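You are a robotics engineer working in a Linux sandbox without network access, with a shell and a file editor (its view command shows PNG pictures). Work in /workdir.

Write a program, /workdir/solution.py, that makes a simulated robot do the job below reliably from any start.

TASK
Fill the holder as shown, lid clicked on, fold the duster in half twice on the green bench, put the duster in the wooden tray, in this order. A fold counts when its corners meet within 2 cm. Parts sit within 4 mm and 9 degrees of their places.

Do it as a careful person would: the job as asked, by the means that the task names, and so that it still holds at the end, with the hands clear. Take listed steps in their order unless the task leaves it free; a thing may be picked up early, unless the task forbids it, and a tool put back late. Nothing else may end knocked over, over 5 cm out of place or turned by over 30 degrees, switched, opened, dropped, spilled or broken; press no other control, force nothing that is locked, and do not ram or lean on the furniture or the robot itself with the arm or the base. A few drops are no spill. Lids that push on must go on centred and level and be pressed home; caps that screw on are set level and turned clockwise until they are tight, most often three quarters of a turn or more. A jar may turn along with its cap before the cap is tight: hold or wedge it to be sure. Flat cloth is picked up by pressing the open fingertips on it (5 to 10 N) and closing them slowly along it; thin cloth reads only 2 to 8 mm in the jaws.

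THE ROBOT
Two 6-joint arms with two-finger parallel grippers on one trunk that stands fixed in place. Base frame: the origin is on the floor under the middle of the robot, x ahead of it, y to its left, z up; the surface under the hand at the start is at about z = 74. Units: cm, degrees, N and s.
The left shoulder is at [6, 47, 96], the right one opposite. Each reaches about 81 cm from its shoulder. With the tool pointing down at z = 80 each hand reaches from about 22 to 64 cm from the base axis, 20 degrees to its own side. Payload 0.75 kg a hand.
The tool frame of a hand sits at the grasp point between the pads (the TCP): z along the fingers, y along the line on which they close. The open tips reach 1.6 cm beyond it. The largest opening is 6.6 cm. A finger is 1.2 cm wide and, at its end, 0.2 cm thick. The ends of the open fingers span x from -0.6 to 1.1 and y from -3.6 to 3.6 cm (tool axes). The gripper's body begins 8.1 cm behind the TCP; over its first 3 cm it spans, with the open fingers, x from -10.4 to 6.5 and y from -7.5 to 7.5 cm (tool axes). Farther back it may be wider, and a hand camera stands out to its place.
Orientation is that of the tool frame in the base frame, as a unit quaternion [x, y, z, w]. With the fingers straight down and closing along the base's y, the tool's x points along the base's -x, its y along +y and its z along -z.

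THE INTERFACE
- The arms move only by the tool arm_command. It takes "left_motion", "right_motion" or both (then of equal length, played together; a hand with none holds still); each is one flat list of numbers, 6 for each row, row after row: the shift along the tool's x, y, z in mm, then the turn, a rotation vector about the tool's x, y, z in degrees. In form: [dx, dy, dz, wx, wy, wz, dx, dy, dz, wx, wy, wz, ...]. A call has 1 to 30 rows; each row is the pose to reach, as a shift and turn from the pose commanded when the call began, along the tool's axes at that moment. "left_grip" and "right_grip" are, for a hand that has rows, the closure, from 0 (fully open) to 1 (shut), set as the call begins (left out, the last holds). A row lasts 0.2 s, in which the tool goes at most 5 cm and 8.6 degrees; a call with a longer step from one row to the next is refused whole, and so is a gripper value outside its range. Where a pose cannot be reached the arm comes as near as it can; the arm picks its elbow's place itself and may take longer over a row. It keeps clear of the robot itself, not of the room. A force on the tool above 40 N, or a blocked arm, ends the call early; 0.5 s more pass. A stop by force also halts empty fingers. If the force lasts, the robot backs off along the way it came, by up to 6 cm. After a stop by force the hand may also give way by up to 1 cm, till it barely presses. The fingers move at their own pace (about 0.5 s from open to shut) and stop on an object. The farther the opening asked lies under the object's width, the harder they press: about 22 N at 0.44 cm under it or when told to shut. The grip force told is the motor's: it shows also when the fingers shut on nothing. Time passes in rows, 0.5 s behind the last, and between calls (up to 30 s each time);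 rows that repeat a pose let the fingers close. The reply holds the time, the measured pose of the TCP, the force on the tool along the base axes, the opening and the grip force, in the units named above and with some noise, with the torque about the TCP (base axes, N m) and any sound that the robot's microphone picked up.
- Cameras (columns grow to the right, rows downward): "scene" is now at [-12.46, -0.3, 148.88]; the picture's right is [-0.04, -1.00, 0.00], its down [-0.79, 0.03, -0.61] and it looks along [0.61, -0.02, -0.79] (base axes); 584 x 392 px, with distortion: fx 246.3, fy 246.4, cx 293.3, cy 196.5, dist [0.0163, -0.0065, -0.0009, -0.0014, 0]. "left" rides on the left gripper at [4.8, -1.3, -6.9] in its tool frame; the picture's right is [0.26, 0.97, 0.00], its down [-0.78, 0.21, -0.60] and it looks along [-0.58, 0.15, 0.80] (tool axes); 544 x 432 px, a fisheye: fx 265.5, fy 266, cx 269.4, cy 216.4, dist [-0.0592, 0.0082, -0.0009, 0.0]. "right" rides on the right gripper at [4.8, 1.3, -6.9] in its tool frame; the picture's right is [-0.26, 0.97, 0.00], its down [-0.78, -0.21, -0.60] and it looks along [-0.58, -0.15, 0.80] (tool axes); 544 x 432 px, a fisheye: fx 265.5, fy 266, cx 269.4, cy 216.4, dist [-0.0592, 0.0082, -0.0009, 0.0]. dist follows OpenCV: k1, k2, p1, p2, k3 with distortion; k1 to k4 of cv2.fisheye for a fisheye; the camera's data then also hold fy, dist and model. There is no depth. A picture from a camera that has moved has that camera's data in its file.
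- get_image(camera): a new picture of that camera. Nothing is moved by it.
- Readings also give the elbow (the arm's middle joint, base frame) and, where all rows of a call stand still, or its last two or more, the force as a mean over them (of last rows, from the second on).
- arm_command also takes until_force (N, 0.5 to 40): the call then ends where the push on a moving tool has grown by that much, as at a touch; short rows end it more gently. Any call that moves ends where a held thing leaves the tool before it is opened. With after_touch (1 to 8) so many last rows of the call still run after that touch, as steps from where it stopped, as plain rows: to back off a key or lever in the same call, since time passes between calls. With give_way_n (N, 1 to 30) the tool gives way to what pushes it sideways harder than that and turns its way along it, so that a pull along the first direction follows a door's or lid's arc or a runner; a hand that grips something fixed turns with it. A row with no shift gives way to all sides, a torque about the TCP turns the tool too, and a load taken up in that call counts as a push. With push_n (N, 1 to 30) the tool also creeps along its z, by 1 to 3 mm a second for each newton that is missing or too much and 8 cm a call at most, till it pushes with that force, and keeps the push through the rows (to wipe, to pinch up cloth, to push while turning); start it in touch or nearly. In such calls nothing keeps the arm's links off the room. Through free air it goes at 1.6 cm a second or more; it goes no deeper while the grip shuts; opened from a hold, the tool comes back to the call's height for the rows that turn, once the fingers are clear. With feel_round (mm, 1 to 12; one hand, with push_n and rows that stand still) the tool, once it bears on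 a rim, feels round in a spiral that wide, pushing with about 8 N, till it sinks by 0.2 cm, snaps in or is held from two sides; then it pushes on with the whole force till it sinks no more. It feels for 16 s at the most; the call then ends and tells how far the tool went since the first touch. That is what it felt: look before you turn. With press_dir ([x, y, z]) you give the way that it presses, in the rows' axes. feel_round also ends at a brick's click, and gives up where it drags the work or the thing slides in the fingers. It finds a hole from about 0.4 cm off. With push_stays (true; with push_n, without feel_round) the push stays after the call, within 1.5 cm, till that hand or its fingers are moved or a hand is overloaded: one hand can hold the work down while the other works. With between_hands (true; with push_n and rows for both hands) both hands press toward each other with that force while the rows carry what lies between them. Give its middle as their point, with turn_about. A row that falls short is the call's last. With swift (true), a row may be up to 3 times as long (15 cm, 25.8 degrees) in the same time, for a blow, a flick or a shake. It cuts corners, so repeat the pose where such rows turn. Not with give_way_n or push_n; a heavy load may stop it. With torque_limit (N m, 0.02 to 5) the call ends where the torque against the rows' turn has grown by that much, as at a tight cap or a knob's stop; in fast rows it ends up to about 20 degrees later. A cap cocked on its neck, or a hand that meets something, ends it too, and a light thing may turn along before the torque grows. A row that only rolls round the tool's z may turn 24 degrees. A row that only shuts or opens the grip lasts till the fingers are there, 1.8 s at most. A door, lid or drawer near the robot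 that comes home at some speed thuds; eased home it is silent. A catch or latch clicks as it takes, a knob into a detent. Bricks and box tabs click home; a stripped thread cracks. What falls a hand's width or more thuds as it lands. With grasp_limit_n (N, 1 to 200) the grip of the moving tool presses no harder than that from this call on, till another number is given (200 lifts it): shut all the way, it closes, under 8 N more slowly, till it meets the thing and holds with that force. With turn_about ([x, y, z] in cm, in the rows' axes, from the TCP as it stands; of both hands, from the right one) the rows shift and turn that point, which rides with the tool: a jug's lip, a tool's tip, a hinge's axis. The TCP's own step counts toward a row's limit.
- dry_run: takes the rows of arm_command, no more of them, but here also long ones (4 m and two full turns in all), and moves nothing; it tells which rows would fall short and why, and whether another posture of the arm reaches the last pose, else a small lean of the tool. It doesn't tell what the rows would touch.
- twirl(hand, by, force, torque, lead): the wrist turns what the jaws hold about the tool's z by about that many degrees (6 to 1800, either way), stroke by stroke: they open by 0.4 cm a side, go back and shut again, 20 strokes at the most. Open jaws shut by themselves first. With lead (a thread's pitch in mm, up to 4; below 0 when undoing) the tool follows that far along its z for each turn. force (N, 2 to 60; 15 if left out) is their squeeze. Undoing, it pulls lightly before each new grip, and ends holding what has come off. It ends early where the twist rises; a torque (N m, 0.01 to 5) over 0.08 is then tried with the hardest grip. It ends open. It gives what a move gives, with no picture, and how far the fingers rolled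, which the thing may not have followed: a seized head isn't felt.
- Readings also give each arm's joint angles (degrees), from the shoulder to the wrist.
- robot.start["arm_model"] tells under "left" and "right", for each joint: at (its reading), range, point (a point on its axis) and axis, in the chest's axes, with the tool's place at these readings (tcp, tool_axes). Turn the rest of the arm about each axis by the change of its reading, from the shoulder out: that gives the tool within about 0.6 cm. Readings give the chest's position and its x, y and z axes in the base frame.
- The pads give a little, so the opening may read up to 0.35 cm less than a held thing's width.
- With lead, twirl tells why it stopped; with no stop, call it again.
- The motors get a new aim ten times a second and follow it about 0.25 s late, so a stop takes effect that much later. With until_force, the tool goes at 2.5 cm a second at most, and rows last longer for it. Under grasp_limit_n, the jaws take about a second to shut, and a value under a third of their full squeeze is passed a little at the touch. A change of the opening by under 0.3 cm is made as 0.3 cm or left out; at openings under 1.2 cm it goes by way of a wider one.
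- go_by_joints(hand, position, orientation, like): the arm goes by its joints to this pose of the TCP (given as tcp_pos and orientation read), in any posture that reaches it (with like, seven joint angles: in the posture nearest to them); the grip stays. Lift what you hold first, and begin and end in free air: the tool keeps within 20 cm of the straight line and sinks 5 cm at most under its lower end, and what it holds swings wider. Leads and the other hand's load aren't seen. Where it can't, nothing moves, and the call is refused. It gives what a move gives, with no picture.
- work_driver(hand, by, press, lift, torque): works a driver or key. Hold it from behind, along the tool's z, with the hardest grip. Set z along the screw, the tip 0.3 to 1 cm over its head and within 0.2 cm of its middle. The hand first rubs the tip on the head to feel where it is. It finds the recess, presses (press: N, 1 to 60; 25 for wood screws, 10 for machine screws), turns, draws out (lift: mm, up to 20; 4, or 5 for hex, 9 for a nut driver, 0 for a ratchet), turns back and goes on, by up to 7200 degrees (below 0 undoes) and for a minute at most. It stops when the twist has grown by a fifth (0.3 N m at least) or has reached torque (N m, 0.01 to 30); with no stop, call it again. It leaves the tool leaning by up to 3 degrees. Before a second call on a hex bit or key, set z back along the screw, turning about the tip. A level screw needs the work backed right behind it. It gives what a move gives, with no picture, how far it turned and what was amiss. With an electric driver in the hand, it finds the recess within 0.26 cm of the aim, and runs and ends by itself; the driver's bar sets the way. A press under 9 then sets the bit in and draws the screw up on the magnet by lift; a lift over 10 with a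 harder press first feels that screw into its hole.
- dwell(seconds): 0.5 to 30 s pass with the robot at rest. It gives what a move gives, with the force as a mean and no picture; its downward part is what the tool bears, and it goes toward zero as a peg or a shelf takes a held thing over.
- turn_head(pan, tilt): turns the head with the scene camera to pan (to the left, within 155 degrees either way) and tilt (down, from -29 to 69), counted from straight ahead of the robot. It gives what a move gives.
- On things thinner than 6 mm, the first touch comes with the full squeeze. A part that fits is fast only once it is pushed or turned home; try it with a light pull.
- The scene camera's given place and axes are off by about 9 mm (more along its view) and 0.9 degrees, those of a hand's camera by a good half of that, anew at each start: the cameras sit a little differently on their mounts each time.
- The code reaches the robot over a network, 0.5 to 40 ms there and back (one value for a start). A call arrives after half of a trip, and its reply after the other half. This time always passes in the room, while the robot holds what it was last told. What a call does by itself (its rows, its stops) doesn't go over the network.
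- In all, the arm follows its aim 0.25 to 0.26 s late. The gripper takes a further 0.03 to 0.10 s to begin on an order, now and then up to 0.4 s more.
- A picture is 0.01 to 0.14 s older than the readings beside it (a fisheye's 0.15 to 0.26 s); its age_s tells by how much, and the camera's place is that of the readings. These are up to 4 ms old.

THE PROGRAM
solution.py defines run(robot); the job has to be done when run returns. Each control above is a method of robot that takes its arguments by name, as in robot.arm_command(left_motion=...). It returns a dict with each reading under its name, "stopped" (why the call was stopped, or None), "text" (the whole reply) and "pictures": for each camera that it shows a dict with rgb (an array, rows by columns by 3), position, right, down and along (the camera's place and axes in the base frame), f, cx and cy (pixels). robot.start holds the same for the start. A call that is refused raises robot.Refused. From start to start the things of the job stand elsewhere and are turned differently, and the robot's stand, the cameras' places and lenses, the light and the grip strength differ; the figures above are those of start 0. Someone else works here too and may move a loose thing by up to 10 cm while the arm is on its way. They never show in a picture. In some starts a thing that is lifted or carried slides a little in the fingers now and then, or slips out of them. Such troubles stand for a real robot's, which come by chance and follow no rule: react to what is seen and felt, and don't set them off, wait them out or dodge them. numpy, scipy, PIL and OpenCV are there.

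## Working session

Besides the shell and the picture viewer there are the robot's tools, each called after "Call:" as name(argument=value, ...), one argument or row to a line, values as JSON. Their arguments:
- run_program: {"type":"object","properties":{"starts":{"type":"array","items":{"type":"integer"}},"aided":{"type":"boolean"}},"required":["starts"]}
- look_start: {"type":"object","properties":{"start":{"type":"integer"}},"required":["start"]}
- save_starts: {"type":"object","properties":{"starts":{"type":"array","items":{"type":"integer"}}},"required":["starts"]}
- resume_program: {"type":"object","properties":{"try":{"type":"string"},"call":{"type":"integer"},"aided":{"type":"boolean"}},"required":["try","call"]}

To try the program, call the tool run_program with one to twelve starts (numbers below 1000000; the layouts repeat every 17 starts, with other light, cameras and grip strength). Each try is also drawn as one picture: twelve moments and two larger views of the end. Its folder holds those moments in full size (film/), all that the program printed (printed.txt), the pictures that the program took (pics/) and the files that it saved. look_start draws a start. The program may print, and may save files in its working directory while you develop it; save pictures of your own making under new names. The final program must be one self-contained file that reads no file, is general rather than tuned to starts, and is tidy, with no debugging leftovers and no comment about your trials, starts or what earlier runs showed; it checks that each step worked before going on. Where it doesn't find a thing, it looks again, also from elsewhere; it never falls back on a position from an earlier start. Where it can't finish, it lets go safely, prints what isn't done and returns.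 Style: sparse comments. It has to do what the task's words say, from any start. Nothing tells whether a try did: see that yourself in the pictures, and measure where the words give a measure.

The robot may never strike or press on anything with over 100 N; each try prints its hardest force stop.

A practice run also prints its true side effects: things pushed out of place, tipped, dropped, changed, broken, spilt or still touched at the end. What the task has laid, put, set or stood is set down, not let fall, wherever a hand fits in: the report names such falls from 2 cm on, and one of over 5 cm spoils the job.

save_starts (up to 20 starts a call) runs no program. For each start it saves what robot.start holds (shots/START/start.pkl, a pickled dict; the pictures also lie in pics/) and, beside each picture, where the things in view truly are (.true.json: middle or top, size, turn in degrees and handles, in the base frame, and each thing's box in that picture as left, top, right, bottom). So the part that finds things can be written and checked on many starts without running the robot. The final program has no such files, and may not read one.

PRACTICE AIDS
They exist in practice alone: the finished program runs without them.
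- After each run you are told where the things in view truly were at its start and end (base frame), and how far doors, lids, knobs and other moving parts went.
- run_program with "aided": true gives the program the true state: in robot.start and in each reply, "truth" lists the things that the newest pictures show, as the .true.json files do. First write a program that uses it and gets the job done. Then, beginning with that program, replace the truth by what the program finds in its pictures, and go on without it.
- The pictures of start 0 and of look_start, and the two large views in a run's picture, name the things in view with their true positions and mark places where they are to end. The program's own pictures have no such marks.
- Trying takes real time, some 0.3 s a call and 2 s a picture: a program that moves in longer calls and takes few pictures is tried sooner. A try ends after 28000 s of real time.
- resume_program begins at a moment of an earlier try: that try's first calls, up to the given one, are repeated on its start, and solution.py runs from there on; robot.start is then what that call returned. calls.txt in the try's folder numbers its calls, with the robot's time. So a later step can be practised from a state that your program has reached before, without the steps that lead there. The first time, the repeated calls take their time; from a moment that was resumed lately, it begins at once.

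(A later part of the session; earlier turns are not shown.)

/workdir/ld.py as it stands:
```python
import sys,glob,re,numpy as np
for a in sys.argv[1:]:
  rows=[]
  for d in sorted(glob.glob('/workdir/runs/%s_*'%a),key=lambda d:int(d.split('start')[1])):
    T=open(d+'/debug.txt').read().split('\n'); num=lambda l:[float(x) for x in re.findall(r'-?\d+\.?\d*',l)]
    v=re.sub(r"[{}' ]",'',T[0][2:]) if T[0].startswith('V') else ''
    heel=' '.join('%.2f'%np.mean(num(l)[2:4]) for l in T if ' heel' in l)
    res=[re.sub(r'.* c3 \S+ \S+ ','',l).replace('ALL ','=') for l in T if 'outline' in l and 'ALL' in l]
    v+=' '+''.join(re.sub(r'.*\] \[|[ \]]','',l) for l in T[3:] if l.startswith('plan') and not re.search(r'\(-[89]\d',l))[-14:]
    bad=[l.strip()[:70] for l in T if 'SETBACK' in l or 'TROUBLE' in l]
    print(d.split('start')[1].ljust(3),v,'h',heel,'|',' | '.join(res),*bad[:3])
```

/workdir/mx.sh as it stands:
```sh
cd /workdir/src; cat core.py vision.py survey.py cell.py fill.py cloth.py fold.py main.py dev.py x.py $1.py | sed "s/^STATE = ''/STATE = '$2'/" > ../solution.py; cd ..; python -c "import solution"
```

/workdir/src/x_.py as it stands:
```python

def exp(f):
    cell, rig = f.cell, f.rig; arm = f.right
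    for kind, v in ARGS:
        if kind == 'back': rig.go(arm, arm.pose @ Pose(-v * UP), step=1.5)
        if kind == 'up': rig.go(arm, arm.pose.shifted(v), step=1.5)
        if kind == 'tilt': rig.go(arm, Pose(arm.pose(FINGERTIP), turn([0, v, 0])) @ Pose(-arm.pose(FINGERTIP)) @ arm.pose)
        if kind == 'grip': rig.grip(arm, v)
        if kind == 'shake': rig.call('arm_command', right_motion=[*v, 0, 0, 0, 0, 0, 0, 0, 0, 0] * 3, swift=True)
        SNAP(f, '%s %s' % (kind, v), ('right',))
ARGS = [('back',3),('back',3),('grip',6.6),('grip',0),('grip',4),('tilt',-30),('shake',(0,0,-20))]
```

```bash
cd /workdir; cat ma.sh; for n in $(seq 99 118); do n=$(printf %03d $n); echo == $n; python ld.py $n 2>/dev/null | cut -c1-150; done
```

```text
cd /workdir; (cat src/$1.py; echo "ARGS = $3") > src/x_.py; sh mx.sh x_ $2
== 099
3   ls:0.6,rs:0.6,stow:0 (1,25),(1,0) h  | x 1.5 0.5 -0.6 y 0.8 -0.4 0.2 =2.2
4   ls:-0.4,rs:0.6,stow:0 (1,25),(1,0) h  | x -1.2 1.1 0 y -3.8 -1.2 0.5 =4.5
8   ls:-0.4,rs:-0.6,stow:0 (1,25),(1,0) h  | x -0.4 1.8 0 y 0.1 -1.6 -1.3 =2.8
9   ls:0.6,rs:-0.6,stow:0 (1,25),(1,0) h  | x -0.7 -0.9 -1.8 y 0.4 -2.1 -1.1 =2.5
12  ls:-0.4,rs:0.6,stow:0 (2,25),(2,0) h  | x 0.1 3.1 -0.3 y 0.7 2.9 0.8 =4.2
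13  ls:0.6,rs:0.6,stow:0 (-1,25),(-1,0) h  | x -1.0 -2.0 -1.8 y -0.5 -0.8 0.8 =2.2
14  ls:0.6,rs:-0.6,stow:0 (1,25),(1,0) h  | x 1.3 -1.2 -2.0 y 2.8 -0.1 0.4 =4.1
34  ls:-0.4,rs:-0.6,stow:0 (-1,25),(-1,5) h  | x -0.7 2.8 1.1 y 1.5 0.5 -0.2 =3.7 SETBACK the duster is not in both hands
37  ls:-0.4,rs:-0.6,stow:0 (0,25),(0,0) h  | x 1.1 -0.4 -0.6 y -0.5 -2.1 -0.9 =2.2
38  ls:0.6,rs:-0.6,stow:0 (1,25),(1,0) h  | x -0.1 -0.6 -0.9 y -0.4 -0.9 0.4 =1.3
42  ls:0.6,rs:0.6,stow:0 (2,25),(2,0) h  | x -1.0 -2.0 -1.5 y -0.7 -1.5 0.1 =2.5
47  ls:-0.4,rs:0.6,stow:0 (1,25),(1,0) h  | x -1.2 2.2 -0.2 y -1.7 1.4 1.0 =4.6
== 100
3   ls:0.25,rs:0.5,stow:1 (2,25),(2,0) h  | x 1.8 2.0 0.4 y 1.1 4.8 4.7 =5.2 | x 1.7 2.1 -0.1 y 2.0 4.7 4.6 =5.2
4   ls:0.2,rs:0.5,wide:3.7,stow:1 (2,25),(2,0) h  | x 2.5 -0.1 -0.1 y -5.8 0.7 3.5 =9.7 | x 3.9 2.6 -0.3 y -2.5 1.6 2.9 z -2.8 -2.7 -0.9 =7.1 | x 3.9 
8   ls:0.2,rs:0.5,wide:3.7,stow:1 (0,25),(0,0) h  | x -1.2 0.1 -0.4 y -2.4 0.1 0 =2.8 | x -1.1 0.4 0 y -2.0 -0.2 -0.3 =2.4
9   ls:0.25,rs:0.5,stow:1 (1,25),(1,0) h  | x 0.1 2.6 0.1 y 0.4 2.3 0.8 =3.5 | x 0.1 2.6 0.1 y 0.4 2.3 0.8 =3.5 | x 0.1 2.6 0.1 y 0.4 2.3 0.8 =3.5 SET
12  ls:0.2,rs:0.5,wide:3.7,stow:1 (-4,25),(-4,0) h  | x 3.6 2.6 0.8 y 6.7 6.2 -5.3 =12.3 | x 5.3 1.1 -3.5 y 5.2 3.6 -4.3 z -0.1 -0.1 3.7 =13.5 SETBACK
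13  ls:0.25,rs:0.5,stow:1 0)(0,25),(0,5) h  | x -1.8 -2.7 -4.1 y 0.3 -2.2 -3.4 =5.3 | x -1.7 -2.7 -4.1 y 0.3 -2.3 -3.8 =5.6 SETBACK the duster is not 
14  ls:0.25,rs:0.5,stow:1 (0,25),(0,0) h  | x 0.7 0.4 -0.1 y 1.2 -0.1 -0.5 =1.9 | x 0.7 0.4 -0.1 y 1.2 -0.1 -0.5 =1.9 | x 0.7 0.4 -0.1 y 1.2 -0.1 -0.5
34  ls:0.2,rs:0.5,wide:3.7,stow:1 (1,25),(1,5) h  | x -0.3 -1.6 -0.4 y -3.4 -1.4 1.2 =4.6 | x -0.5 -0.1 0.3 y -2.5 -1.5 0.8 =3.4
37  ls:0.2,rs:0.5,wide:3.7,stow:1 (1,25),(1,0) h  | x 0 -0.8 -0.6 y 0.5 -0.2 -0.1 =1.1 | x -0.1 0.2 0.1 y 0.6 -0.3 -0.3 =1.1
38  ls:0.25,rs:0.5,stow:1 (0,25),(0,0) h  | x 0.7 0.6 -0.1 y 1.1 0.4 0 =1.4 | x 0.7 1.1 -0.1 y 1.2 -0.1 -0.5 =1.9
42  ls:0.25,rs:0.5,stow:1 (1,25),(1,0) h  | x -0.1 -1.4 -2.0 y 1.5 -0.1 -0.5 =2.8 | x -0.2 0.4 -1.1 y 1.6 -0.2 -0.6 =2.5
47  ls:0.2,rs:0.5,wide:3.7,stow:1 (2,25),(2,5) h  | x -0.9 -0.1 -0.2 y -1.3 -0.9 -1.0 =1.6 | x -0.6 1.8 -0.2 y -1.0 -0.7 -0.9 =2.5
== 101
3   ls:0.15,rs:0.3,wide:5.5,stow:0 (2,25),(2,0) h  | x 1.0 0.3 -0.5 y 1.5 0.6 0.2 =2.0
4   ls:0.15,rs:0.3,wide:6.5,stow:0 (0,25),(0,0) h  | x -1.5 -1.6 -0.6 y -1.8 -1.1 0.8 =2.8
8   ls:0.15,rs:0.3,wide:6.5,stow:0 (0,25),(0,0) h  | x -1.2 -2.0 -3.5 y -0.4 -1.3 -2.4 =4.2
13  ls:0.15,rs:0.3,wide:5.5,stow:0 (0,25),(0,0) h  | x 0.7 1.0 -0.1 y 2.1 1.1 0.1 =2.2
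14  ls:0.15,rs:0.3,wide:5.5,stow:0 (0,25),(0,0) h  | x 0.9 0.7 -0.1 y 1.4 0.8 0.3 =1.7
37  ls:0.15,rs:0.3,wide:6.5,stow:0 (1,25),(1,0) h  | x 0.6 0.3 -0.5 y 1.2 1.0 0.4 =1.4
42  ls:0.15,rs:0.3,wide:5.5,stow:0 (3,25),(3,0) h  | x 0.2 0.2 -0.2 y 1.0 -0.4 -0.3 =1.4
47  ls:0.15,rs:0.3,wide:6.5,stow:0 (1,25),(1,5) h  | x -0.2 -1.0 -0.7 y 0.6 -1.8 -1.2 =2.5
== 102
3   s1:0.45,stow:0 (0,25),(0,0) h  | x -0.7 -2.3 -3.4 y 1.5 0.5 0.6 =3.5
4   t1:30,stow:0 (0,25),(0,0) h  | x 0.3 0.4 -0.2 y 0.5 -0.3 0 =0.9
8   t1:30,stow:0 (0,25),(0,0) h  | x 0.5 0.5 0 y 0.7 -0.2 0.7 =1.0
9   s1:0.45,stow:0 (4,25),(4,0) h  | x 0.1 -0.5 -0.1 y -1.7 -1.2 0.9 =2.6
12  s1:0.3,t1:20,stow:0 (1,25),(1,0) h  | x 0.1 -1.1 -1.5 y 1.0 0.4 -0.3 =2.1
13  t1:30,stow:0 (1,25),(1,0) h  | x 0.4 1.1 -0.3 y 0.2 1.5 1.3 =1.9
14  t1:30,stow:0 (1,25),(1,0) h  | x 0.6 0.6 -0.2 y 1.2 0.5 0.8 =1.3
37  s1:0.3,t1:20,stow:0 (1,25),(1,0) h  | x 0.6 0 -1.0 y 1.0 1.1 0.8 =1.6
38  s1:0.45,stow:0 (1,25),(1,0) h  | x -0.4 -0.7 -1.1 y 0.7 -0.1 1.2 =1.6
41  s1:0.3,t1:20,stow:0 (0,25),(0,0) h  | x 0.6 0.2 -0.3 y 1.1 4.5 4.0 =4.5
42  s1:0.3,t1:20,stow:0 (1,25),(1,0) h  | x 0.9 1.5 -0.2 y 1.4 0.6 0.2 =1.7
47  s1:0.45,stow:0 (2,25),(2,0) h  | x 0.4 0.3 -0.2 y 1.1 -1.1 0.3 =2.2
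== 103
3   rs:0.1 (1,25),(1,0) h  | x 0.5 0.1 -0.6 y 1.0 0.7 0.2 =1.4 | x 0.6 0.9 -0.2 y 1.1 0.2 -0.2 =1.5
4   rs:0.1 (0,25),(0,0) h  | x 0.2 -0.1 -0.3 y -0.4 -1.0 0.2 =1.2 | x 0.2 0 -0.2 y -0.1 -1.0 0 =1.1
8   rs:0.15,rw:5.4 (0,25),(0,0) h  | x 0.2 0 -0.2 y 0.6 0.4 0.8 =0.8 | x 0.2 0.8 0 y 0.8 0 0.3 =1.0
9   rs:0.1 0)(1,25),(1,0) h  |  SETBACK the left hand can't get to the duster SETBACK the left hand can't get to the duster SETBACK the left hand can'
12  rs:0.15,rw:5.4 (1,25),(1,0) h  | x 2.8 -0.7 -0.1 y 1.4 -2.7 -0.5 =5.4 TROUBLE the folded duster lies where the hand can't draw it into the t
13  rs:0.1 (2,25),(2,0) h  | x 0.3 0.3 -0.1 y 0.8 0.1 0.6 =0.9 | x 0.4 0.6 -0.2 y 0.9 -0.4 0 =1.3
14  rs:0.1 (1,25),(1,0) h  | x 0.6 0.8 -0.2 y 1.3 0.2 0.1 =1.5 | x 0.3 0.3 -0.1 y 0.9 -0.1 -0.3 =1.2
37  rs:0.15,rw:5.4 (1,25),(1,0) h  | x 0.5 -0.1 -0.9 y 0.9 0.1 -0.8 =2.2 | x 0.3 -0.1 -0.3 y 1.1 -0.5 -0.9 =2.0
38  rs:0.15,rw:5.4 (0,25),(0,0) h  | x -1.1 -1.3 -1.9 y -1.3 -0.2 0.3 =1.9 | x -1.2 -1.0 -2.4 y -0.9 -0.3 0.1 =2.4
41  rs:0.1 (7,25),(7,0) h  | x 1.9 -1.8 -0.9 y 0.5 -4.2 0.3 =6.0 | x 2.0 0.1 0 y 2.1 -4.5 -0.3 =6.9
42  rs:0.15,rw:5.4 (0,25),(0,0) h  | x -1.1 -1.7 -3.6 y -0.1 -0.9 -2.2 =4.2 | x -0.9 -0.6 -3.1 y 0 -0.6 -2.7 z -0.1 0 1.3 =4.3
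47  rs:0.15,rw:5.4 (1,25),(1,0) h  | x 0.4 1.4 -0.2 y 0.7 0.9 0.7 =1.7 | x 0.5 1.4 -0.2 y 0.6 -0.1 -0.3 =1.6
== 104
3   stow:0,rs:0.1,ls:0,wide:6.3,rw:6.3,w1:6.3 (1,25),(1,0) h  | x -0.9 -2.0 -2.5 y -0.7 -2.1 -1.8 =3.1
4   stow:0,rs:0.1,ls:0,wide:6.3 (0,25),(0,0) h  | 
8   stow:0,rs:0.1,ls:0,wide:6.3,rw:6.3,w1:6.3 (0,25),(0,0) h  | x -0.2 -1.4 0.5 y 0.6 -1.9 1.7 =4.1
9   stow:0,rs:0.1,ls:0,wide:6.3 0)(0,25),(0,0) h  |  SETBACK the left hand can't get to the duster SETBACK the left hand can't get to the duster SETBA
12  stow:0,rs:0.1,ls:0,wide:6.3 (0,25),(0,0) h  | x -1.2 -0.1 0.6 y -0.1 0.3 1.5 =2.4
13  stow:0,rs:0.1,ls:0,wide:6.3 (1,25),(1,0) h  | x -1.3 -1.8 -3.6 y -0.4 -1.3 -3.0 =4.7
14  stow:0,rs:0.1,ls:0,wide:6.3,rw:6.3,w1:6.3 (2,25),(2,0) h  | x 0.5 -0.1 -0.4 y -2.5 0.6 2.2 =4.8
37  stow:0,rs:0.1,ls:0,wide:6.3,rw:6.3,w1:6.3 (0,25),(0,0) h  | x -1.4 -0.2 -0.8 y -0.5 0.7 0.6 =1.7
38  stow:0,rs:0.1,ls:0,wide:6.3 (1,25),(1,0) h  | x -1.6 -0.8 -0.4 y -1.2 -1.7 0.5 =2.2
42  stow:0,rs:0.1,ls:0,wide:6.3 (1,25),(1,0) h  | x -1.9 -2.0 -3.5 y -2.0 -1.0 -1.5 =3.8
44  stow:0,rs:0.1,ls:0,wide:6.3,rw:6.3,w1:6.3 (1,25),(1,0) h  | x -0.1 -3.0 -3.9 y -1.0 -1.3 0.4 =4.0
47  stow:0,rs:0.1,ls:0,wide:6.3,rw:6.3,w1:6.3 (1,25),(1,0) h  | x 0.5 -0.1 1.7 y 2.3 0.3 2.9 =3.4
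== 105
0   wide:5.4,ls:0.1 (-1,20),(-1,0) h  | x 0.5 0.8 0.1 y 0.3 1.1 1.9 =1.9 | x 0.3 1.7 0.4 y 1.0 0.1 0.3 =1.8
2   wide:5.4,ls:0.1  h  |  TROUBLE the duster lies where the hands can't fold it
7   wide:5.4,ls:0.1 (2,25),(2,0) h  | x 0.8 0.8 0.1 y 1.7 0.8 0.4 =1.9 | x 0.6 0.5 0 y 1.3 0.2 0.1 =1.4
9   wide:5.4,ls:0.1 (-1,25),(-1,0) h  | x 0.4 -0.4 0 y 0.3 0.1 2.1 =2.1 | x 0.1 0.4 0.2 y 0.1 -1.1 0.9 =2.0
12  wide:5.4,ls:0.1 (0,25),(0,0) h  | x 1.0 -0.5 -0.2 y 1.4 -1.6 0.5 =3.4 TROUBLE the folded duster lies where the hand can't draw it into the t
34  wide:5.4,ls:0.1 (1,25),(1,5) h  | x 0.4 1.3 -0.2 y 1.0 -0.4 -0.7 =1.8 | x -0.1 1.7 -0.2 y 1.0 -0.9 -1.5 =2.7 TROUBLE the folded duster lies where 
35  wide:5.4,ls:0.1 (1,25),(1,0) h  | x 0.8 1.0 0.3 y 1.1 1.3 0.5 =1.6 | x 0.6 0.6 0.3 y 1.2 0.5 -0.1 =1.3
36  wide:5.4,ls:0.1  h  |  TROUBLE the duster lies where the hands can't fold it
37  wide:5.4,ls:0.1 (0,25),(0,0) h  | x 0.5 0.2 -0.4 y 0.1 -0.8 -0.5 =1.1 | x 0.6 0.2 -0.1 y 0.1 -0.8 -0.8 =1.2
38  wide:5.4,ls:0.1 (1,25),(1,0) h  | x 0.3 0.2 0 y 1.3 0.5 1.2 =1.3 | x 0.2 0.1 0.4 y 1.5 -0.1 0.3 =1.6
42  wide:5.4,ls:0.1 (1,25),(1,0) h  | x 0.9 0.6 -0.2 y 1.6 -0.6 -0.6 =2.5 | x 0.4 0.2 0 y 1.5 -0.7 -0.8 =2.3
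44  wide:5.4,ls:0.1 (0,25),(0,0) h  | x -0.7 -0.4 -0.9 y 0 3.5 4.1 =4.2 | x -0.4 -0.3 -1.4 y 0.5 3.6 3.8 =4.1
== 106
0   stow:0,cycles:[(25,15),(25,15),(25,15),(0,15),(25,0)] (-8,25),(-8,0) h  | x 1.6 0.8 2.9 y 2.5 -2.2 1.2 z 0 0.5 0.2 =4.8 SETBACK the duster is not 
4   stow:0,cycles:[(25,15),(25,15),(25,15),(0,15),(25,0)] (1,25),(1,0) h  | x -0.1 -0.6 -1.9 y 2.3 0.6 0.2 =2.8
9   stow:0,cycles:[(25,15),(25,15),(25,15),(0,15),(25,0)] (1,25),(1,0) h  | x 0.6 1.2 -0.1 y 1.8 1.8 1.0 =2.2
13  stow:0,cycles:[(25,15),(25,15),(25,15),(0,15),(25,0)] (0,25),(0,0) h  | x 0.3 0.2 -0.5 y 1.7 1.2 1.4 =1.7
14  stow:0,cycles:[(25,15),(25,15),(25,15),(0,15),(25,0)] (1,25),(1,0) h  | x 1.2 1.0 -0.1 y 2.1 2.0 1.9 =2.4
34  stow:0,cycles:[(25,15),(25,15),(25,15),(0,15),(25,0)] (2,25),(2,5) h  | x 0.1 0 -0.1 y 0.2 -0.6 0.4 =1.0
37  stow:0,cycles:[(25,15),(25,15),(25,15),(0,15),(25,0)] (1,25),(1,0) h  | x 0.8 0.1 -0.4 y 1.0 0.8 0.2 =1.5
42  stow:0,cycles:[(25,15),(25,15),(25,15),(0,15),(25,0)] (0,25),(0,0) h  | x -1.3 -1.4 -3.4 y -0.7 -0.4 -2.5 =4.2
== 107
4   stow:0,mode:seed,wide:5.4,take:1.0,wide2:5.0,deep:1.0 (0,25),(0,0) h  | x 6.4 6.2 -5.3 y 14.5 14.1 0.1 z 0 0.1 -2.0 =18.7
8   stow:0,mode:far,wide:5.4,rise:5,deep:1.0 (0,25),(0,0) h  | x 2.5 0.5 -2.4 y 3.1 0.5 -0.8 =6.3
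9   stow:0,mode:far,wide:5.4,rise:2.5,deep:1.0 (0,25),(0,0) h  | 
13  stow:0,mode:seed,wide:5.4,take:1.0,wide2:5.0,deep:1.0 (1,25),(1,0) h  | x 2.0 2.3 -7.6 y 14.7 14.3 -0.2 z 0 0.1 -2.7 =17.9
14  stow:0,mode:seed,wide:5.4,take:2.0,wide2:4.6,deep:1.0 (1,25),(1,0) h  | x 0 -0.3 -0.7 y 0.5 -2.1 -1.5 =2.6
34  stow:0,mode:seed,wide:5.4,take:2.0,wide2:4.6,deep:1.0 (0,25),(0,5) h  | x 0.4 0 -0.1 y 1.3 -0.9 -0.3 =2.3
37  stow:0,mode:far,wide:5.4,rise:2.5,deep:1.0 (0,25),(0,0) h  | 
38  stow:0,mode:far,wide:5.4,rise:5,deep:1.0 (1,25),(1,0) h  | x 0.1 0.7 -1.0 y 0.1 2.3 2.3 =2.5
42  stow:0,mode:seed,wide:5.4,take:1.0,wide2:5.0,deep:1.0 (1,25),(1,0) h  | x 0.1 -0.2 -1.1 y 0.6 -0.6 -0.9 =1.9
== 108
35    h  |  TROUBLE the left hand has no clear way to [35.6 -5.4 79.9]
== 109
35    h  |  TROUBLE arm_command was refused: row 1 steps farther than a row can; n
== 110
35    h  | 
== 111
35    h  | 
== 112
35    h  | 
== 113
42    h  | x 0.9 0.6 -0.2 y 1.6 -0.6 -0.6 =2.5
== 114
9     h  | x 0.4 -0.4 0 y 0.3 0.1 2.1 =2.1
== 115
38    h  | x 0.3 0.2 0 y 1.3 0.5 1.2 =1.3 | x 0.1 0.1 0.4 y 1.3 0 0.4 =1.3
== 116
38    h  | x 0.3 0.2 0 y 1.3 0.5 1.2 =1.3 TROUBLE the folded duster lies where the hand can't draw it into the t
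== 117
38    h  | x 0.3 0.2 0 y 1.3 0.5 1.2 =1.3
== 118
0   gap:0.08 (-1,25),(-1,5) h -0.20 |  TROUBLE the folded duster lies where the hand can't draw it into the t
2   gap:0.21  h  |  SETBACK the left hand can't reach [58.   7.  77.7] SETBACK the left hand can't reach [57.1  5.6 76.8] SETBACK the left hand can't 
3   gap:0.08 (0,25),(0,0) h 0.05 | x 1.3 1.4 -0.2 y 1.0 0.4 0 =1.8 | x 1.3 1.7 0 y 1.2 0.2 -0.2 =2.0
4   gap:0.21 (0,25),(0,0) h 0.35 | x 0.2 0.1 -0.2 y 0.8 1.0 1.3 =1.3 | x 0.2 1.3 0 y 1.0 0.9 0.8 =1.6
8   gap:0.35 (2,25),(2,0) h 0.75 | x 0.2 -0.3 0 y 0.4 -1.1 0.1 =1.6 | x 0.3 -0.1 -0.1 y 0.3 -1.2 -0.3 =1.5
9   gap:0.35 (1,25),(1,0) h 0.95 | x -1.6 1.3 0 y -1.9 -0.9 -0.8 =3.1 | x -1.7 1.9 0 y -1.9 -0.7 -0.9 z 0.5 0.3 0.1 =3.8
12  gap:0.08 (1,25),(1,0) h 0.05 | x 0.6 -0.1 -0.9 y 1.0 0 0 =1.8 | x 0.4 1.3 -0.1 y 1.0 -0.5 -0.4 =1.7
13  gap:0.21 (0,25),(0,0) h 0.50 | x -0.1 -0.9 -0.4 y -0.2 -1.1 0.7 =1.9 | x 0 -0.1 -0.1 y 0.3 -2.2 -0.3 =2.5
34  gap:0.35 (0,25),(0,5) h 0.50 | x 0.1 -1.0 -0.5 y 0.7 -0.5 0.9 =1.7 | x 0 0.2 0.1 y 1.0 -1.4 0 =2.5
36  gap:0.08 (1,25),(1,0) h 0.35 | x 0.5 4.6 3.5 y 1.1 3.6 2.7 =5.8 | x 0.5 4.6 3.4 y 1.1 3.7 2.8 =5.9 | x 0.4 4.3 3.2 y 1.1 3.8 2.9 =5.7 SETBACK the 
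38  gap:0.35 (1,25),(1,0) h 0.55 | x 0.5 0.3 -0.1 y 1.1 -0.3 0.6 =1.4 | x 0.6 0.6 -0.2 y 0.8 -1.8 -0.1 =2.6
42  gap:0.21 (2,25),(2,0) h 0.40 | x 0.1 0.2 -0.2 y 1.2 -0.8 -0.7 =2.0 | x 0.1 -0.1 0 y 1.2 -0.7 -0.6 =1.9
```

```bash
cd /workdir; cat show.py; python show.py runs/129_start57 3 1.0 303-330
```

```text
import sys,pickle,cv2,numpy as np
# show.py rundir cols scale n1 n2 ...  (call numbers of get_image; ranges a-b; optional camera filter cam=left)
d=sys.argv[1];cols=int(sys.argv[2]);sc=float(sys.argv[3]);L=pickle.load(open(d+'/log.pkl','rb'))['log']
ns=[];cam=None
for a in sys.argv[4:]:
    if a.startswith('cam='): cam=a[4:].split(',')
    elif '-' in a: x,y=a.split('-');ns+=range(int(x),min(int(y),len(L))+1)
    else: ns.append(int(a))
o=[]
for n in ns:
    for c,p in L[n-1][2].get('pictures',{}).items():
        if cam and c not in cam: continue
        im=p['rgb'][:,:,::-1]
        if c=='scene': im=cv2.resize(im[80:296,130:402],None,fx=2,fy=2,interpolation=2)
        im=cv2.resize(im,None,fx=sc,fy=sc,interpolation=3 if sc<1 else 2);cv2.putText(im,f'{n} {c}',(3,14),0,.5,(255,255,0),1);o.append(im)
while len(o)%cols:o.append(o[0]*0)
cv2.imwrite('pics/a.png',np.vstack([np.hstack(o[i:i+cols]) for i in range(0,len(o),cols)]))
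```

View /workdir/pics/a.png

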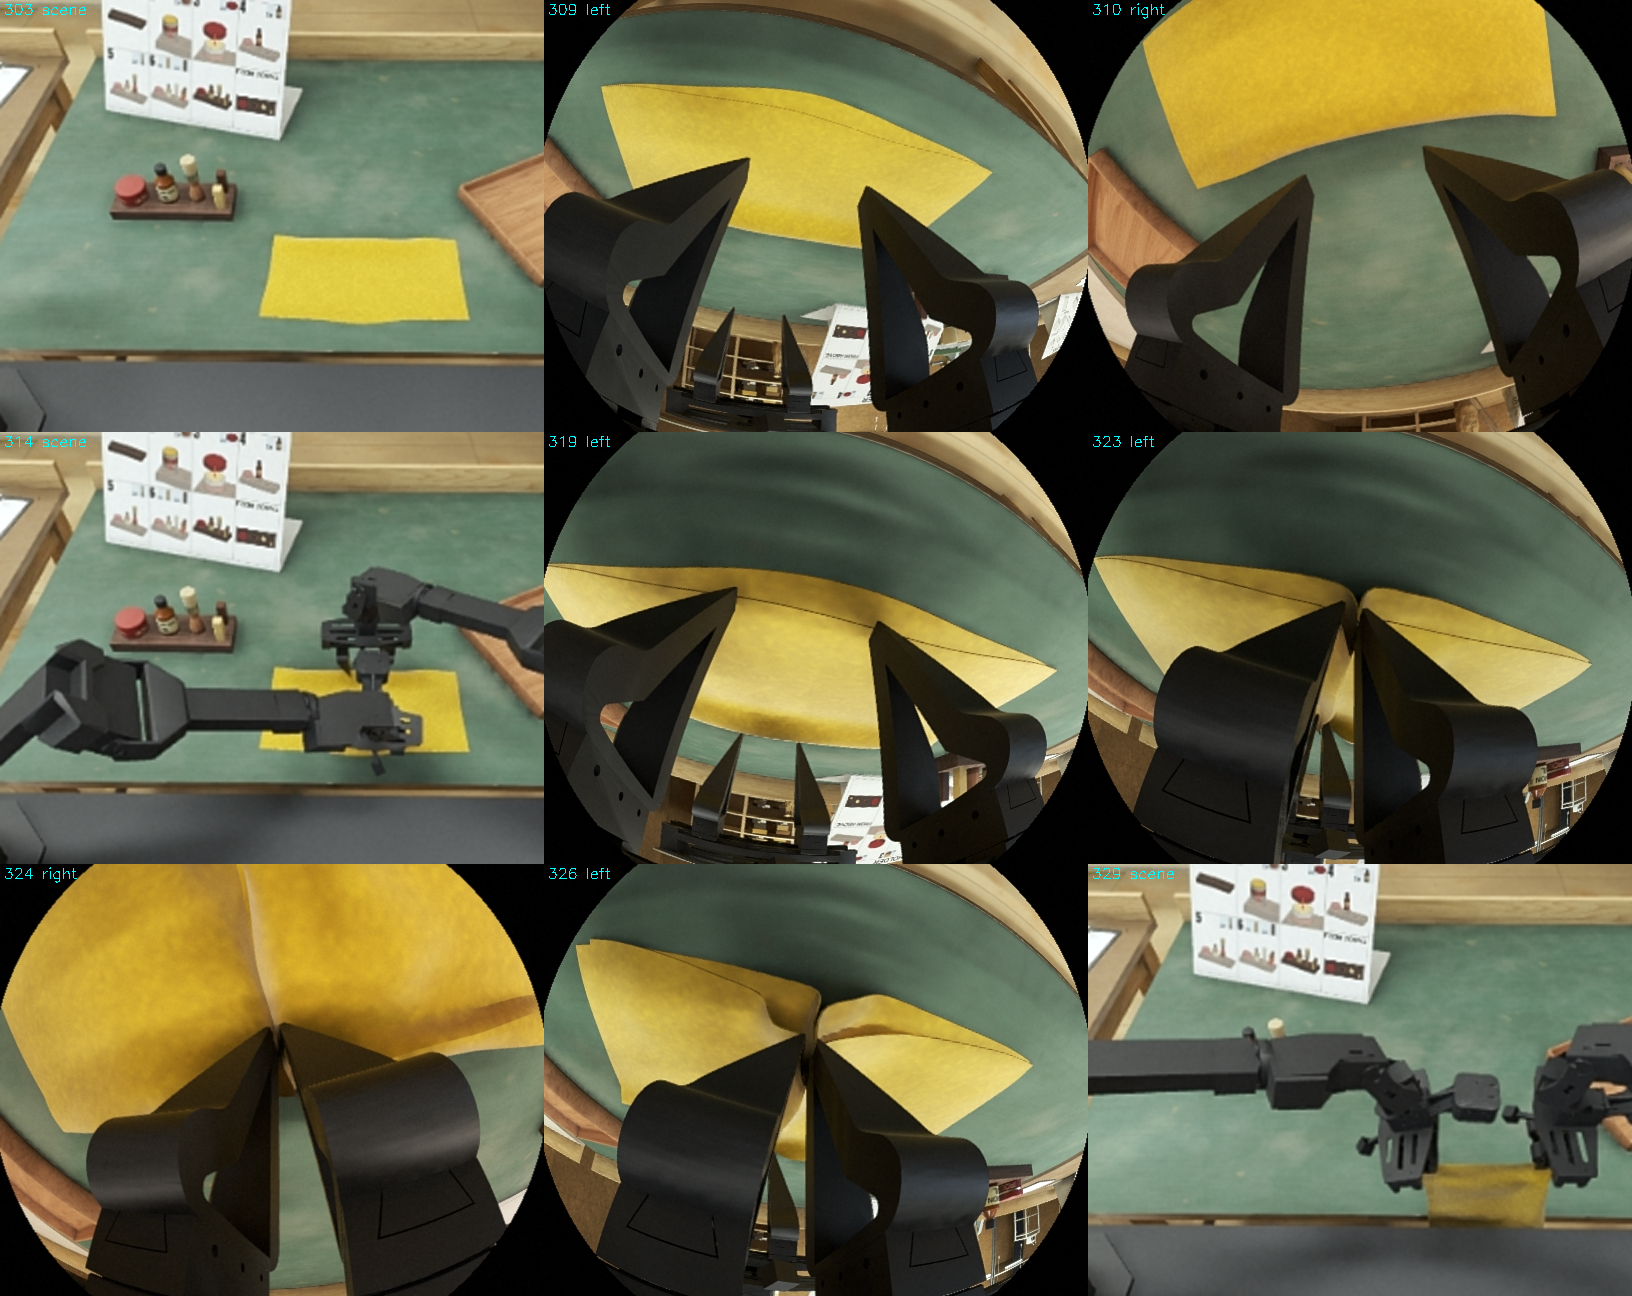

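```bash
cd /workdir; for s in 4 9 13 14 34 37; do echo == $s; grep -h "ALL" runs/106_start$s/debug.txt | cut -c1-130; done; for n in 108 109 110 111 112 115 116 117; do echo == $n; grep -h "ALL" runs/${n}_*/debug.txt | cut -c1-130; done; grep -l regrip src/*.py
```

```text
== 4
61 hanging c3 20.9 -1.5 x 0.7 -1.8 -1.8 y 1.5 -0.6 -0.3 z -0.3 -0.3 -1.3 ALL 3.3 w 0.27 0.22
63 hanging 0 c3 21.4 -2.9 x 1.9 -2.9 -2.0 y 2.5 0.8 1.3 z -0.1 0.1 -1.2 ALL 5.1 w 0.27 0.22
65 hanging 1 c3 23.4 -3.0 x -0.1 -0.6 0 y 2.8 0.5 0.7 z -0.2 0 -1.3 ALL 2.8 w 0.27 0.22
67 hanging 2 c3 22.3 -2.6 x 0 -0.5 -0.6 y 2.7 0.6 0.8 z -0.2 -0.1 -1.3 ALL 2.7 w 0.27 0.22
69 hanging 3 c3 24.1 -1.9 x 0 -0.5 -1.4 y 2.4 0.8 1.1 ALL 2.4 w 0.27 0.22
72 hanging 4 c3 27.9 -2.1 x 0 -0.5 -1.5 y 2.5 0.8 1.1 ALL 2.5 w 0.27 0.22
73 laid 25 15 c3 27.9 -2.1 x 0 -0.5 -1.5 y 2.5 0.8 1.1 ALL 2.5
75 hanging c3 21.6 -1.5 x 0.1 -2.0 -0.3 y 1.9 -0.3 -0.3 z -0.4 -0.5 -1.9 ALL 3.0 w 0.27 0.22
77 laid 25 15 c3 28.3 -2.0 x 0 -0.4 -1.7 y 3.1 1.0 0.9 ALL 3.1
79 hanging c3 21.6 -2.1 x 0.1 -1.4 -1.0 y 2.2 -0.1 -0.4 z -0.4 -0.4 -1.8 ALL 3.2 w 0.27 0.22
81 laid 25 15 c3 28.1 -2.0 x 0 -0.4 -1.7 y 3.0 1.0 0.8 ALL 3.0
83 hanging c3 21.3 -2.5 x 0.3 -1.5 -0.7 y 2.1 -0.1 -0.4 z -0.5 -0.5 -1.9 ALL 3.0 w 0.24 0.22
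85 laid 0 15 c3 28.9 -0.5 x 0.1 -1.1 -2.0 y 2.3 -0.1 -0.2 ALL 3.3
87 hanging c3 21.2 -2.0 x 0.2 -1.8 -1.1 y 1.7 -0.4 -0.9 z -0.5 -0.4 -2.0 ALL 3.3 w 0.24 0.22
89 laid 25 0 c3 28.0 -2.0 x -0.1 -0.5 -1.9 y 2.3 0.6 0.2 ALL 2.8
96 outline area 325 ext 18.4 15.8 c3 28.0 -2.0 x -0.1 -0.6 -1.9 y 2.3 0.6 0.2 ALL 2.8
== 9
56 hanging c3 21.6 3.1 x 0 -2.1 -1.2 y 0.7 -0.2 -1.1 z 0.5 1.7 -0.3 ALL 2.7 w 0.26 0.2
58 hanging 0 c3 22.6 2.0 x 0.1 -2.4 -1.2 y 1.1 1.0 0 z 0.4 1.6 -0.3 ALL 3.1 w 0.26 0.2
60 hanging 1 c3 24.1 1.3 x 0.3 -1.2 -1.0 y 1.2 1.1 0.2 z 0.3 1.6 -0.2 ALL 2.3 w 0.26 0.2
62 hanging 2 c3 21.9 1.7 x 0.5 0 -0.2 y 1.1 1.1 0.2 z 0.2 1.8 -0.1 ALL 2.1 w 0.26 0.2
64 hanging 3 c3 24.2 2.5 x 0.5 1.5 -0.1 y 1.0 1.0 0.3 ALL 1.8 w 0.26 0.2
67 hanging 4 c3 27.9 2.3 x 0.5 1.4 -0.2 y 1.0 1.0 0.3 ALL 1.7 w 0.26 0.2
68 laid 25 15 c3 27.9 2.3 x 0.5 1.4 -0.2 y 1.0 1.0 0.3 ALL 1.7
70 hanging c3 20.7 2.7 x -0.1 -0.3 -0.4 y 0.6 0.1 -0.8 z 0.4 1.4 -0.1 ALL 1.8 w 0.26 0.2
72 laid 25 15 c3 27.7 2.0 x 0.5 1.4 -0.1 y 1.1 1.0 0.2 ALL 1.7
74 hanging c3 21.3 2.6 x 0 -1.3 -1.4 y 1.0 0.5 -0.5 z 0.5 1.6 0.1 ALL 2.1 w 0.24 0.2
76 laid 25 15 c3 28.1 2.0 x 0.6 1.3 -0.1 y 1.4 0.5 -0.4 ALL 1.9
78 hanging c3 21.2 2.5 x 0.2 -0.8 -0.6 y 1.0 0.2 -0.8 z 0.4 1.5 -0.1 ALL 2.0 w 0.24 0.2
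80 laid 0 15 c3 28.3 2.1 x 0.7 1.2 -0.1 y 1.6 1.5 0.9 ALL 1.9
82 hanging c3 21.3 2.2 x 0.8 -1.3 -1.2 y 1.2 0.4 -0.7 z 0.4 1.5 -0.1 ALL 2.8 w 0.24 0.2
84 laid 25 0 c3 28.1 1.6 x 0.5 1.4 -0.1 y 1.8 1.8 1.0 ALL 2.3
91 outline area 321 ext 17.6 16.5 c3 28.1 1.6 x 0.6 1.2 -0.1 y 1.8 1.8 1.0 ALL 2.2
== 13
59 hanging c3 21.7 2.7 x 1.0 -2.0 -2.0 y 0.4 -2.0 -1.0 z 0.3 0.7 0.1 ALL 3.9 w 0.33 0.2
61 hanging 0 c3 21.6 2.2 x 0.2 -1.4 -0.4 y 0.8 -1.2 -0.5 z 0.3 0.6 -0.1 ALL 2.6 w 0.33 0.2
63 hanging 1 c3 23.8 1.7 x 0.4 -1.2 -0.8 y 1.0 -0.8 -0.1 z 0.2 0.8 0 ALL 2.5 w 0.3 0.2
65 hanging 2 c3 22.9 1.8 x 0.3 -1.3 -0.9 y 1.0 -0.6 0 z 0.2 1.0 0.1 ALL 2.4 w 0.3 0.2
67 hanging 3 c3 22.2 2.5 x 0.5 0.4 -0.1 y 1.0 -0.5 0.1 ALL 1.5 w 0.3 0.2
70 hanging 4 c3 25.6 2.3 x 0.5 0.5 -0.1 y 1.0 -0.5 0.1 ALL 1.5 w 0.3 0.2
71 laid 25 15 c3 25.6 2.3 x 0.5 0.5 -0.1 y 1.0 -0.5 0.1 ALL 1.5
73 hanging c3 21.4 2.4 x 0.2 -0.7 -0.5 y 0.5 -1.0 -0.5 z 0.3 0.6 -0.1 ALL 1.8 w 0.3 0.2
75 laid 25 15 c3 25.6 1.7 x 0.5 0.5 -0.2 y 1.5 0.3 0.9 ALL 1.6
77 hanging c3 21.6 2.3 x 0.2 -1.1 -1.1 y 0.9 -0.8 -0.3 z 0.4 0.7 -0.2 ALL 2.2 w 0.3 0.2
79 laid 25 15 c3 25.5 1.5 x 0.4 0.4 -0.3 y 1.6 0.6 1.1 ALL 1.7
81 hanging c3 21.1 2.3 x 0.3 -0.7 -0.7 y 1.2 -0.7 -0.4 z 0.5 0.7 -0.2 ALL 2.2 w 0.3 0.2
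83 laid 0 15 c3 26.0 1.4 x 0.6 0 -0.5 y 2.0 1.0 1.5 ALL 2.1
85 hanging c3 21.8 1.9 x -0.1 -1.3 -1.2 y 1.1 -0.3 0.1 z 0.3 0.7 -0.3 ALL 1.9 w 0.3 0.2
87 laid 25 0 c3 25.5 1.1 x 0.3 0.3 -0.5 y 1.7 1.2 1.5 ALL 1.7
94 outline area 316 ext 17.9 16.5 c3 25.5 1.1 x 0.3 0.2 -0.5 y 1.7 1.2 1.4 ALL 1.7
== 14
60 hanging c3 22.3 -2.8 x 0.6 -1.3 -1.2 y 1.1 0.1 -0.5 z 1.0 1.4 -0.1 ALL 2.6 w 0.25 0.21
62 hanging 0 c3 22.3 -3.9 x -0.1 -1.7 -1.6 y 1.5 1.4 0.8 z 0.8 1.5 -0.2 ALL 2.7 w 0.25 0.21
64 hanging 1 c3 23.8 -4.5 x 0.2 -0.9 -0.8 y 1.6 1.7 0.9 z 0.7 1.4 -0.2 ALL 2.4 w 0.25 0.21
66 hanging 2 c3 21.7 -4.0 x 0.6 0.6 -0.3 y 1.7 1.5 0.9 z 0.6 1.3 0 ALL 2.1 w 0.25 0.21
68 hanging 3 c3 24.8 -3.3 x 1.2 1.4 0 y 1.5 1.4 0.9 ALL 2.0 w 0.25 0.21
71 hanging 4 c3 28.8 -2.8 x 1.2 1.3 0 y 1.5 1.3 0.9 ALL 1.9 w 0.25 0.21
72 laid 25 15 c3 28.8 -2.8 x 1.2 1.3 0 y 1.5 1.3 0.9 ALL 1.9
74 hanging c3 21.4 -3.2 x 0.5 -1.2 -1.1 y 1.3 0.5 0.2 z 1.0 1.4 0 ALL 2.2 w 0.25 0.21
76 laid 25 15 c3 29.0 -3.3 x 1.1 1.2 -0.1 y 1.7 1.5 1.3 ALL 2.0
78 hanging c3 20.3 -3.6 x 0.7 -0.6 -0.8 y 1.5 0.7 0.4 z 0.9 1.3 0 ALL 2.1 w 0.25 0.21
80 laid 25 15 c3 28.9 -3.5 x 1.1 1.1 -0.1 y 1.8 1.6 1.5 ALL 2.1
82 hanging c3 21.7 -3.5 x 0.2 -1.2 -1.2 y 1.4 0.7 0.4 z 1.0 1.3 0 ALL 2.0 w 0.25 0.21
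84 laid 0 15 c3 29.2 -3.4 x 1.3 0.9 -0.1 y 2.1 1.7 1.7 ALL 2.5
86 hanging c3 21.7 -3.8 x 0.3 -1.2 -1.2 y 1.5 0.7 0.5 z 1.0 1.3 0.1 ALL 2.0 w 0.25 0.21
88 laid 25 0 c3 28.8 -3.8 x 1.2 1.1 -0.1 y 2.1 2.0 1.8 ALL 2.4
95 outline area 323 ext 18.3 16.2 c3 28.9 -3.7 x 1.2 1.0 -0.1 y 2.1 2.0 1.9 ALL 2.4
== 34
59 hanging c3 21.6 -0.6 x 0.4 -2.9 -2.6 y -0.3 -2.5 -1.3 z 0.1 0.5 0.2 ALL 4.0 w 0.26 0.18
61 hanging 0 c3 22.1 -0.3 x 0.5 -2.7 -2.8 y 0.1 -2.9 -1.4 ALL 4.4 w 0.26 0.18
63 hanging 1 c3 23.1 -0.9 x 0.5 -0.7 -0.6 y 0.2 -2.9 -1.2 z 0 0.5 0.2 ALL 3.4 w 0.25 0.18
65 hanging 2 c3 22.0 -0.8 x 0.6 -0.3 -0.1 y 0.2 -2.4 -1.1 ALL 2.8 w 0.25 0.18
67 hanging 3 c3 24.6 -0.4 x 0.1 0 0 y 0.2 -2.2 -1.1 ALL 2.4 w 0.25 0.18
70 hanging 4 c3 27.8 -0.4 x 0.1 0 0 y 0.2 -2.2 -1.1 ALL 2.4 w 0.25 0.18
71 laid 25 15 c3 27.8 -0.4 x 0.1 0 0 y 0.2 -2.2 -1.1 ALL 2.4
73 hanging c3 21.4 -0.9 x 0.6 -1.7 -1.6 y -0.2 -2.7 -0.9 ALL 3.4 w 0.25 0.18
75 laid 25 15 c3 28.0 -0.8 x 0.1 -0.1 -0.1 y 0.1 -0.4 0.8 ALL 1.2
77 hanging c3 21.3 -1.2 x 1.5 -2.1 -1.2 y -0.2 -2.2 -0.8 ALL 4.1 w 0.25 0.18
79 laid 25 15 c3 27.3 -1.1 x 0.1 0 0 y 0 -0.5 0.7 ALL 1.2
81 hanging c3 21.7 -0.9 x 0.7 -2.4 -2.1 y 0 -2.3 -1.0 ALL 3.9 w 0.25 0.18
83 laid 0 15 c3 28.2 -0.6 x 0.2 -0.6 -0.3 y 0.1 -0.9 0.3 ALL 1.3
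85 hanging c3 21.0 -1.2 x 0.9 -1.8 -1.3 y 0 -2.3 -1.0 ALL 3.6 w 0.25 0.18
87 laid 25 0 c3 28.0 -0.7 x 0.1 0.1 -0.1 y 0.2 -0.6 0.4 ALL 1.0
95 outline area 316 ext 17.6 16.4 c3 28.0 -0.7 x 0.1 0 -0.1 y 0.2 -0.6 0.4 ALL 1.0
== 37
62 hanging c3 21.4 -0.3 x 0 -1.8 -1.4 y 0.4 -0.9 -1.2 z 0.2 0.6 0 ALL 2.3 w 0.3 0.16
64 hanging 0 c3 22.1 -0.3 x 0 -2.2 -1.7 y 0.4 -0.9 -1.3 z 0.2 0.6 0 ALL 2.6 w 0.3 0.16
66 hanging 1 c3 22.9 -0.9 x 1.7 0.1 -0.2 y 0.9 -0.3 -0.6 ALL 2.4 w 0.3 0.16
68 hanging 2 c3 24.6 -0.9 x 1.0 -0.2 -0.4 y 0.9 0 -0.3 ALL 1.8 w 0.3 0.16
70 hanging 3 c3 26.2 -0.6 x 0.7 -0.1 -0.5 y 0.9 0.1 -0.2 ALL 1.6 w 0.3 0.16
73 hanging 4 c3 28.0 -0.5 x 0.6 -0.1 -0.4 y 0.8 0.1 -0.3 ALL 1.5 w 0.3 0.16
74 laid 25 15 c3 28.0 -0.5 x 0.6 -0.1 -0.4 y 0.8 0.1 -0.3 ALL 1.5
76 hanging c3 21.8 -0.8 x 0 -1.9 -1.5 y 0.6 -0.7 -1.1 z 0.3 0.6 0.1 ALL 2.3 w 0.3 0.16
78 laid 25 15 c3 27.9 -0.7 x 0.5 0.1 -0.4 y 0.6 0.7 0.2 ALL 1.0
80 hanging c3 21.7 -0.7 x 0 -1.8 -1.4 y 0.6 -0.7 -1.1 z 0.3 0.6 0 ALL 2.2 w 0.3 0.16
82 laid 25 15 c3 27.5 -1.0 x 0.6 0.2 -0.2 y 0.7 0.6 0.1 ALL 1.0
84 hanging c3 21.8 -1.2 x 0 -1.7 -1.3 y 0.6 -0.8 -1.3 z 0.4 0.8 0.1 ALL 2.3 w 0.3 0.16
86 laid 0 15 c3 27.5 -0.7 x 1.1 0.2 -0.3 y 1.1 0.5 0.1 ALL 1.7
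88 hanging c3 21.5 -1.1 x 0 -1.8 -1.4 y 0.6 -0.6 -1.0 z 0.4 0.8 0.2 ALL 2.2 w 0.3 0.16
90 laid 25 0 c3 27.7 -1.1 x 0.9 0.2 -0.4 y 1.0 0.8 0.2 ALL 1.5
98 outline area 332 ext 17.9 16.8 c3 27.7 -1.1 x 0.8 0.1 -0.4 y 1.0 0.8 0.2 ALL 1.5
== 108
== 109
== 110
== 111
== 112
== 115
2 outline area 315 ext 17.8 16.3 c3 27.7 -1.5 x 0.3 0.2 0 y 1.3 0.5 1.2 ALL 1.3
16 gripped c3 27.7 -1.5 x 0.2 0.1 0.1 y 1.3 0.6 1.1 ALL 1.3 w 3.25 0.55
18 tow 4 z 1 c3 27.2 -1.5 x 0.2 0 0.1 y 1.3 0.7 1.1 ALL 1.3
20 tow 8 z 1 c3 34.3 -2.4 x 0.7 0.3 0.5 y 1.1 0.3 0.6 ALL 1.3
22 tow 12 z 2 c3 43.0 -5.8 x 0.9 0.3 0.6 y 0.9 0.2 0.5 ALL 1.3
24 tow 16 z 7 c3 55.5 -11.8 x 0.2 0.1 0.3 y 1.3 0.4 0.7 ALL 1.3
26 tow 20 z 7 c3 61.7 -17.7 x 0.1 0 0.3 y 1.2 0.4 0.7 ALL 1.2
28 tow 24 z 5 c3 64.9 -27.3 x 0.2 0.1 0.2 y 1.3 0.1 0.5 ALL 1.3
30 tow 28 z 2 c3 65.8 -32.4 x 0.1 0 0.3 y 1.3 0 0.4 ALL 1.3
31 towed c3 65.8 -32.4 x 0.1 0 0.3 y 1.3 0 0.4 ALL 1.3
38 outline area 291 ext 16.8 16.1 c3 65.8 -32.3 x 0.1 0.1 0.4 y 1.3 0 0.4 ALL 1.3
== 116
2 outline area 314 ext 17.9 16.1 c3 27.7 -1.5 x 0.3 0.2 0 y 1.3 0.5 1.2 ALL 1.3
== 117
2 outline area 314 ext 17.9 16.1 c3 27.7 -1.5 x 0.3 0.2 0 y 1.3 0.5 1.2 ALL 1.3
17 gripped c3 27.7 -1.5 x 0.2 0.1 0.1 y 1.3 0.5 1.1 ALL 1.3 w 3.25 0.48
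20 (0, 0, 1.2, 0, 0, 0) h -1 c3 27.5 -1.5 x 0.7 -0.2 0 y 1.3 0.7 1.0 ALL 1.5
23 (0, -2, 1.2, 0, 0, 0) h -5 c3 28.3 -3.4 x 0.7 -0.2 0 y 1.4 0.7 1.1 ALL 1.5
26 (0, -4, 1.2, 0, 0, 0) h -9 c3 29.1 -4.4 x 0.7 -0.2 -0.1 y 1.3 0.7 1.1 ALL 1.5
29 (0, -2, 1.2, 0, 0, 0) h -1 c3 27.9 -4.4 x 1.1 -0.2 0 y 1.3 0.7 1.1 ALL 1.7
32 (0, 0, 1.2, 0, 0, 0) h 7 c3 27.1 -4.4 x 1.2 -0.2 0 y 1.2 0.7 1.0 ALL 1.6
35 (0, 2, 1.2, 0, 0, 0) h 14 c3 26.5 -4.4 x 1.1 -0.2 0 y 1.3 0.8 1.0 ALL 1.7
38 (0, 0, 1.2, 0, 0, 0) h 7 c3 27.1 -3.9 x 1.4 -0.2 -0.1 y 0.9 0.6 1.0 ALL 1.7
41 (0, 0, 1.2, 0, 0, -20) h 5 c3 27.3 -3.5 x 1.5 -0.2 -0.1 y 1.0 0.7 1.0 ALL 1.8
44 (0, 0, 1.2, 0, 0, 0) h 6 c3 27.1 -3.5 x 1.6 -0.3 -0.1 y 1.1 0.7 1.1 ALL 2.0
47 (0, 0, 1.2, 0, 0, 20) h 7 c3 27.1 -3.8 x 1.7 -0.2 0 y 1.2 0.7 1.0 ALL 2.1
50 (0, 0, 1.2, 0, 0, 0) h 6 c3 27.1 -3.7 x 1.5 -0.2 -0.1 y 1.1 0.6 0.9 ALL 1.9
53 (0, 0, 1.2, -15, 0, 0) h 6 c3 27.1 -3.7 x 1.5 -0.3 -0.1 y 1.1 0.6 0.9 ALL 1.9
56 (0, 0, 1.2, 0, 0, 0) h 7 c3 27.1 -3.7 x 1.6 -0.3 0 y 1.1 0.6 1.0 ALL 2.0
59 (0, 0, 1.2, 15, 0, 0) h 7 c3 27.0 -3.7 x 1.5 -0.3 -0.1 y 1.1 0.6 1.0 ALL 1.9
62 (0, 0, 1.2, 0, 0, 0) h 7 c3 26.9 -3.7 x 1.5 -0.3 -0.1 y 1.1 0.6 0.9 ALL 1.9
65 (0, 0, 7, 0, 0, 0) h 2 c3 29.2 -3.4 x 1.1 -0.3 0 y 1.2 0.6 0.9 ALL 1.6
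68 (2, 0, 1.2, 0, 0, 0) h 6 c3 29.0 -3.5 x 1.2 -0.4 -0.1 y 1.2 0.7 0.9 ALL 1.8
71 (5, 0, 1.2, 0, 0, 0) h 6 c3 31.4 -3.8 x 1.2 0 0.2 y 1.2 0.6 0.9 ALL 1.7
src/fold_092.py
src/g.py
```

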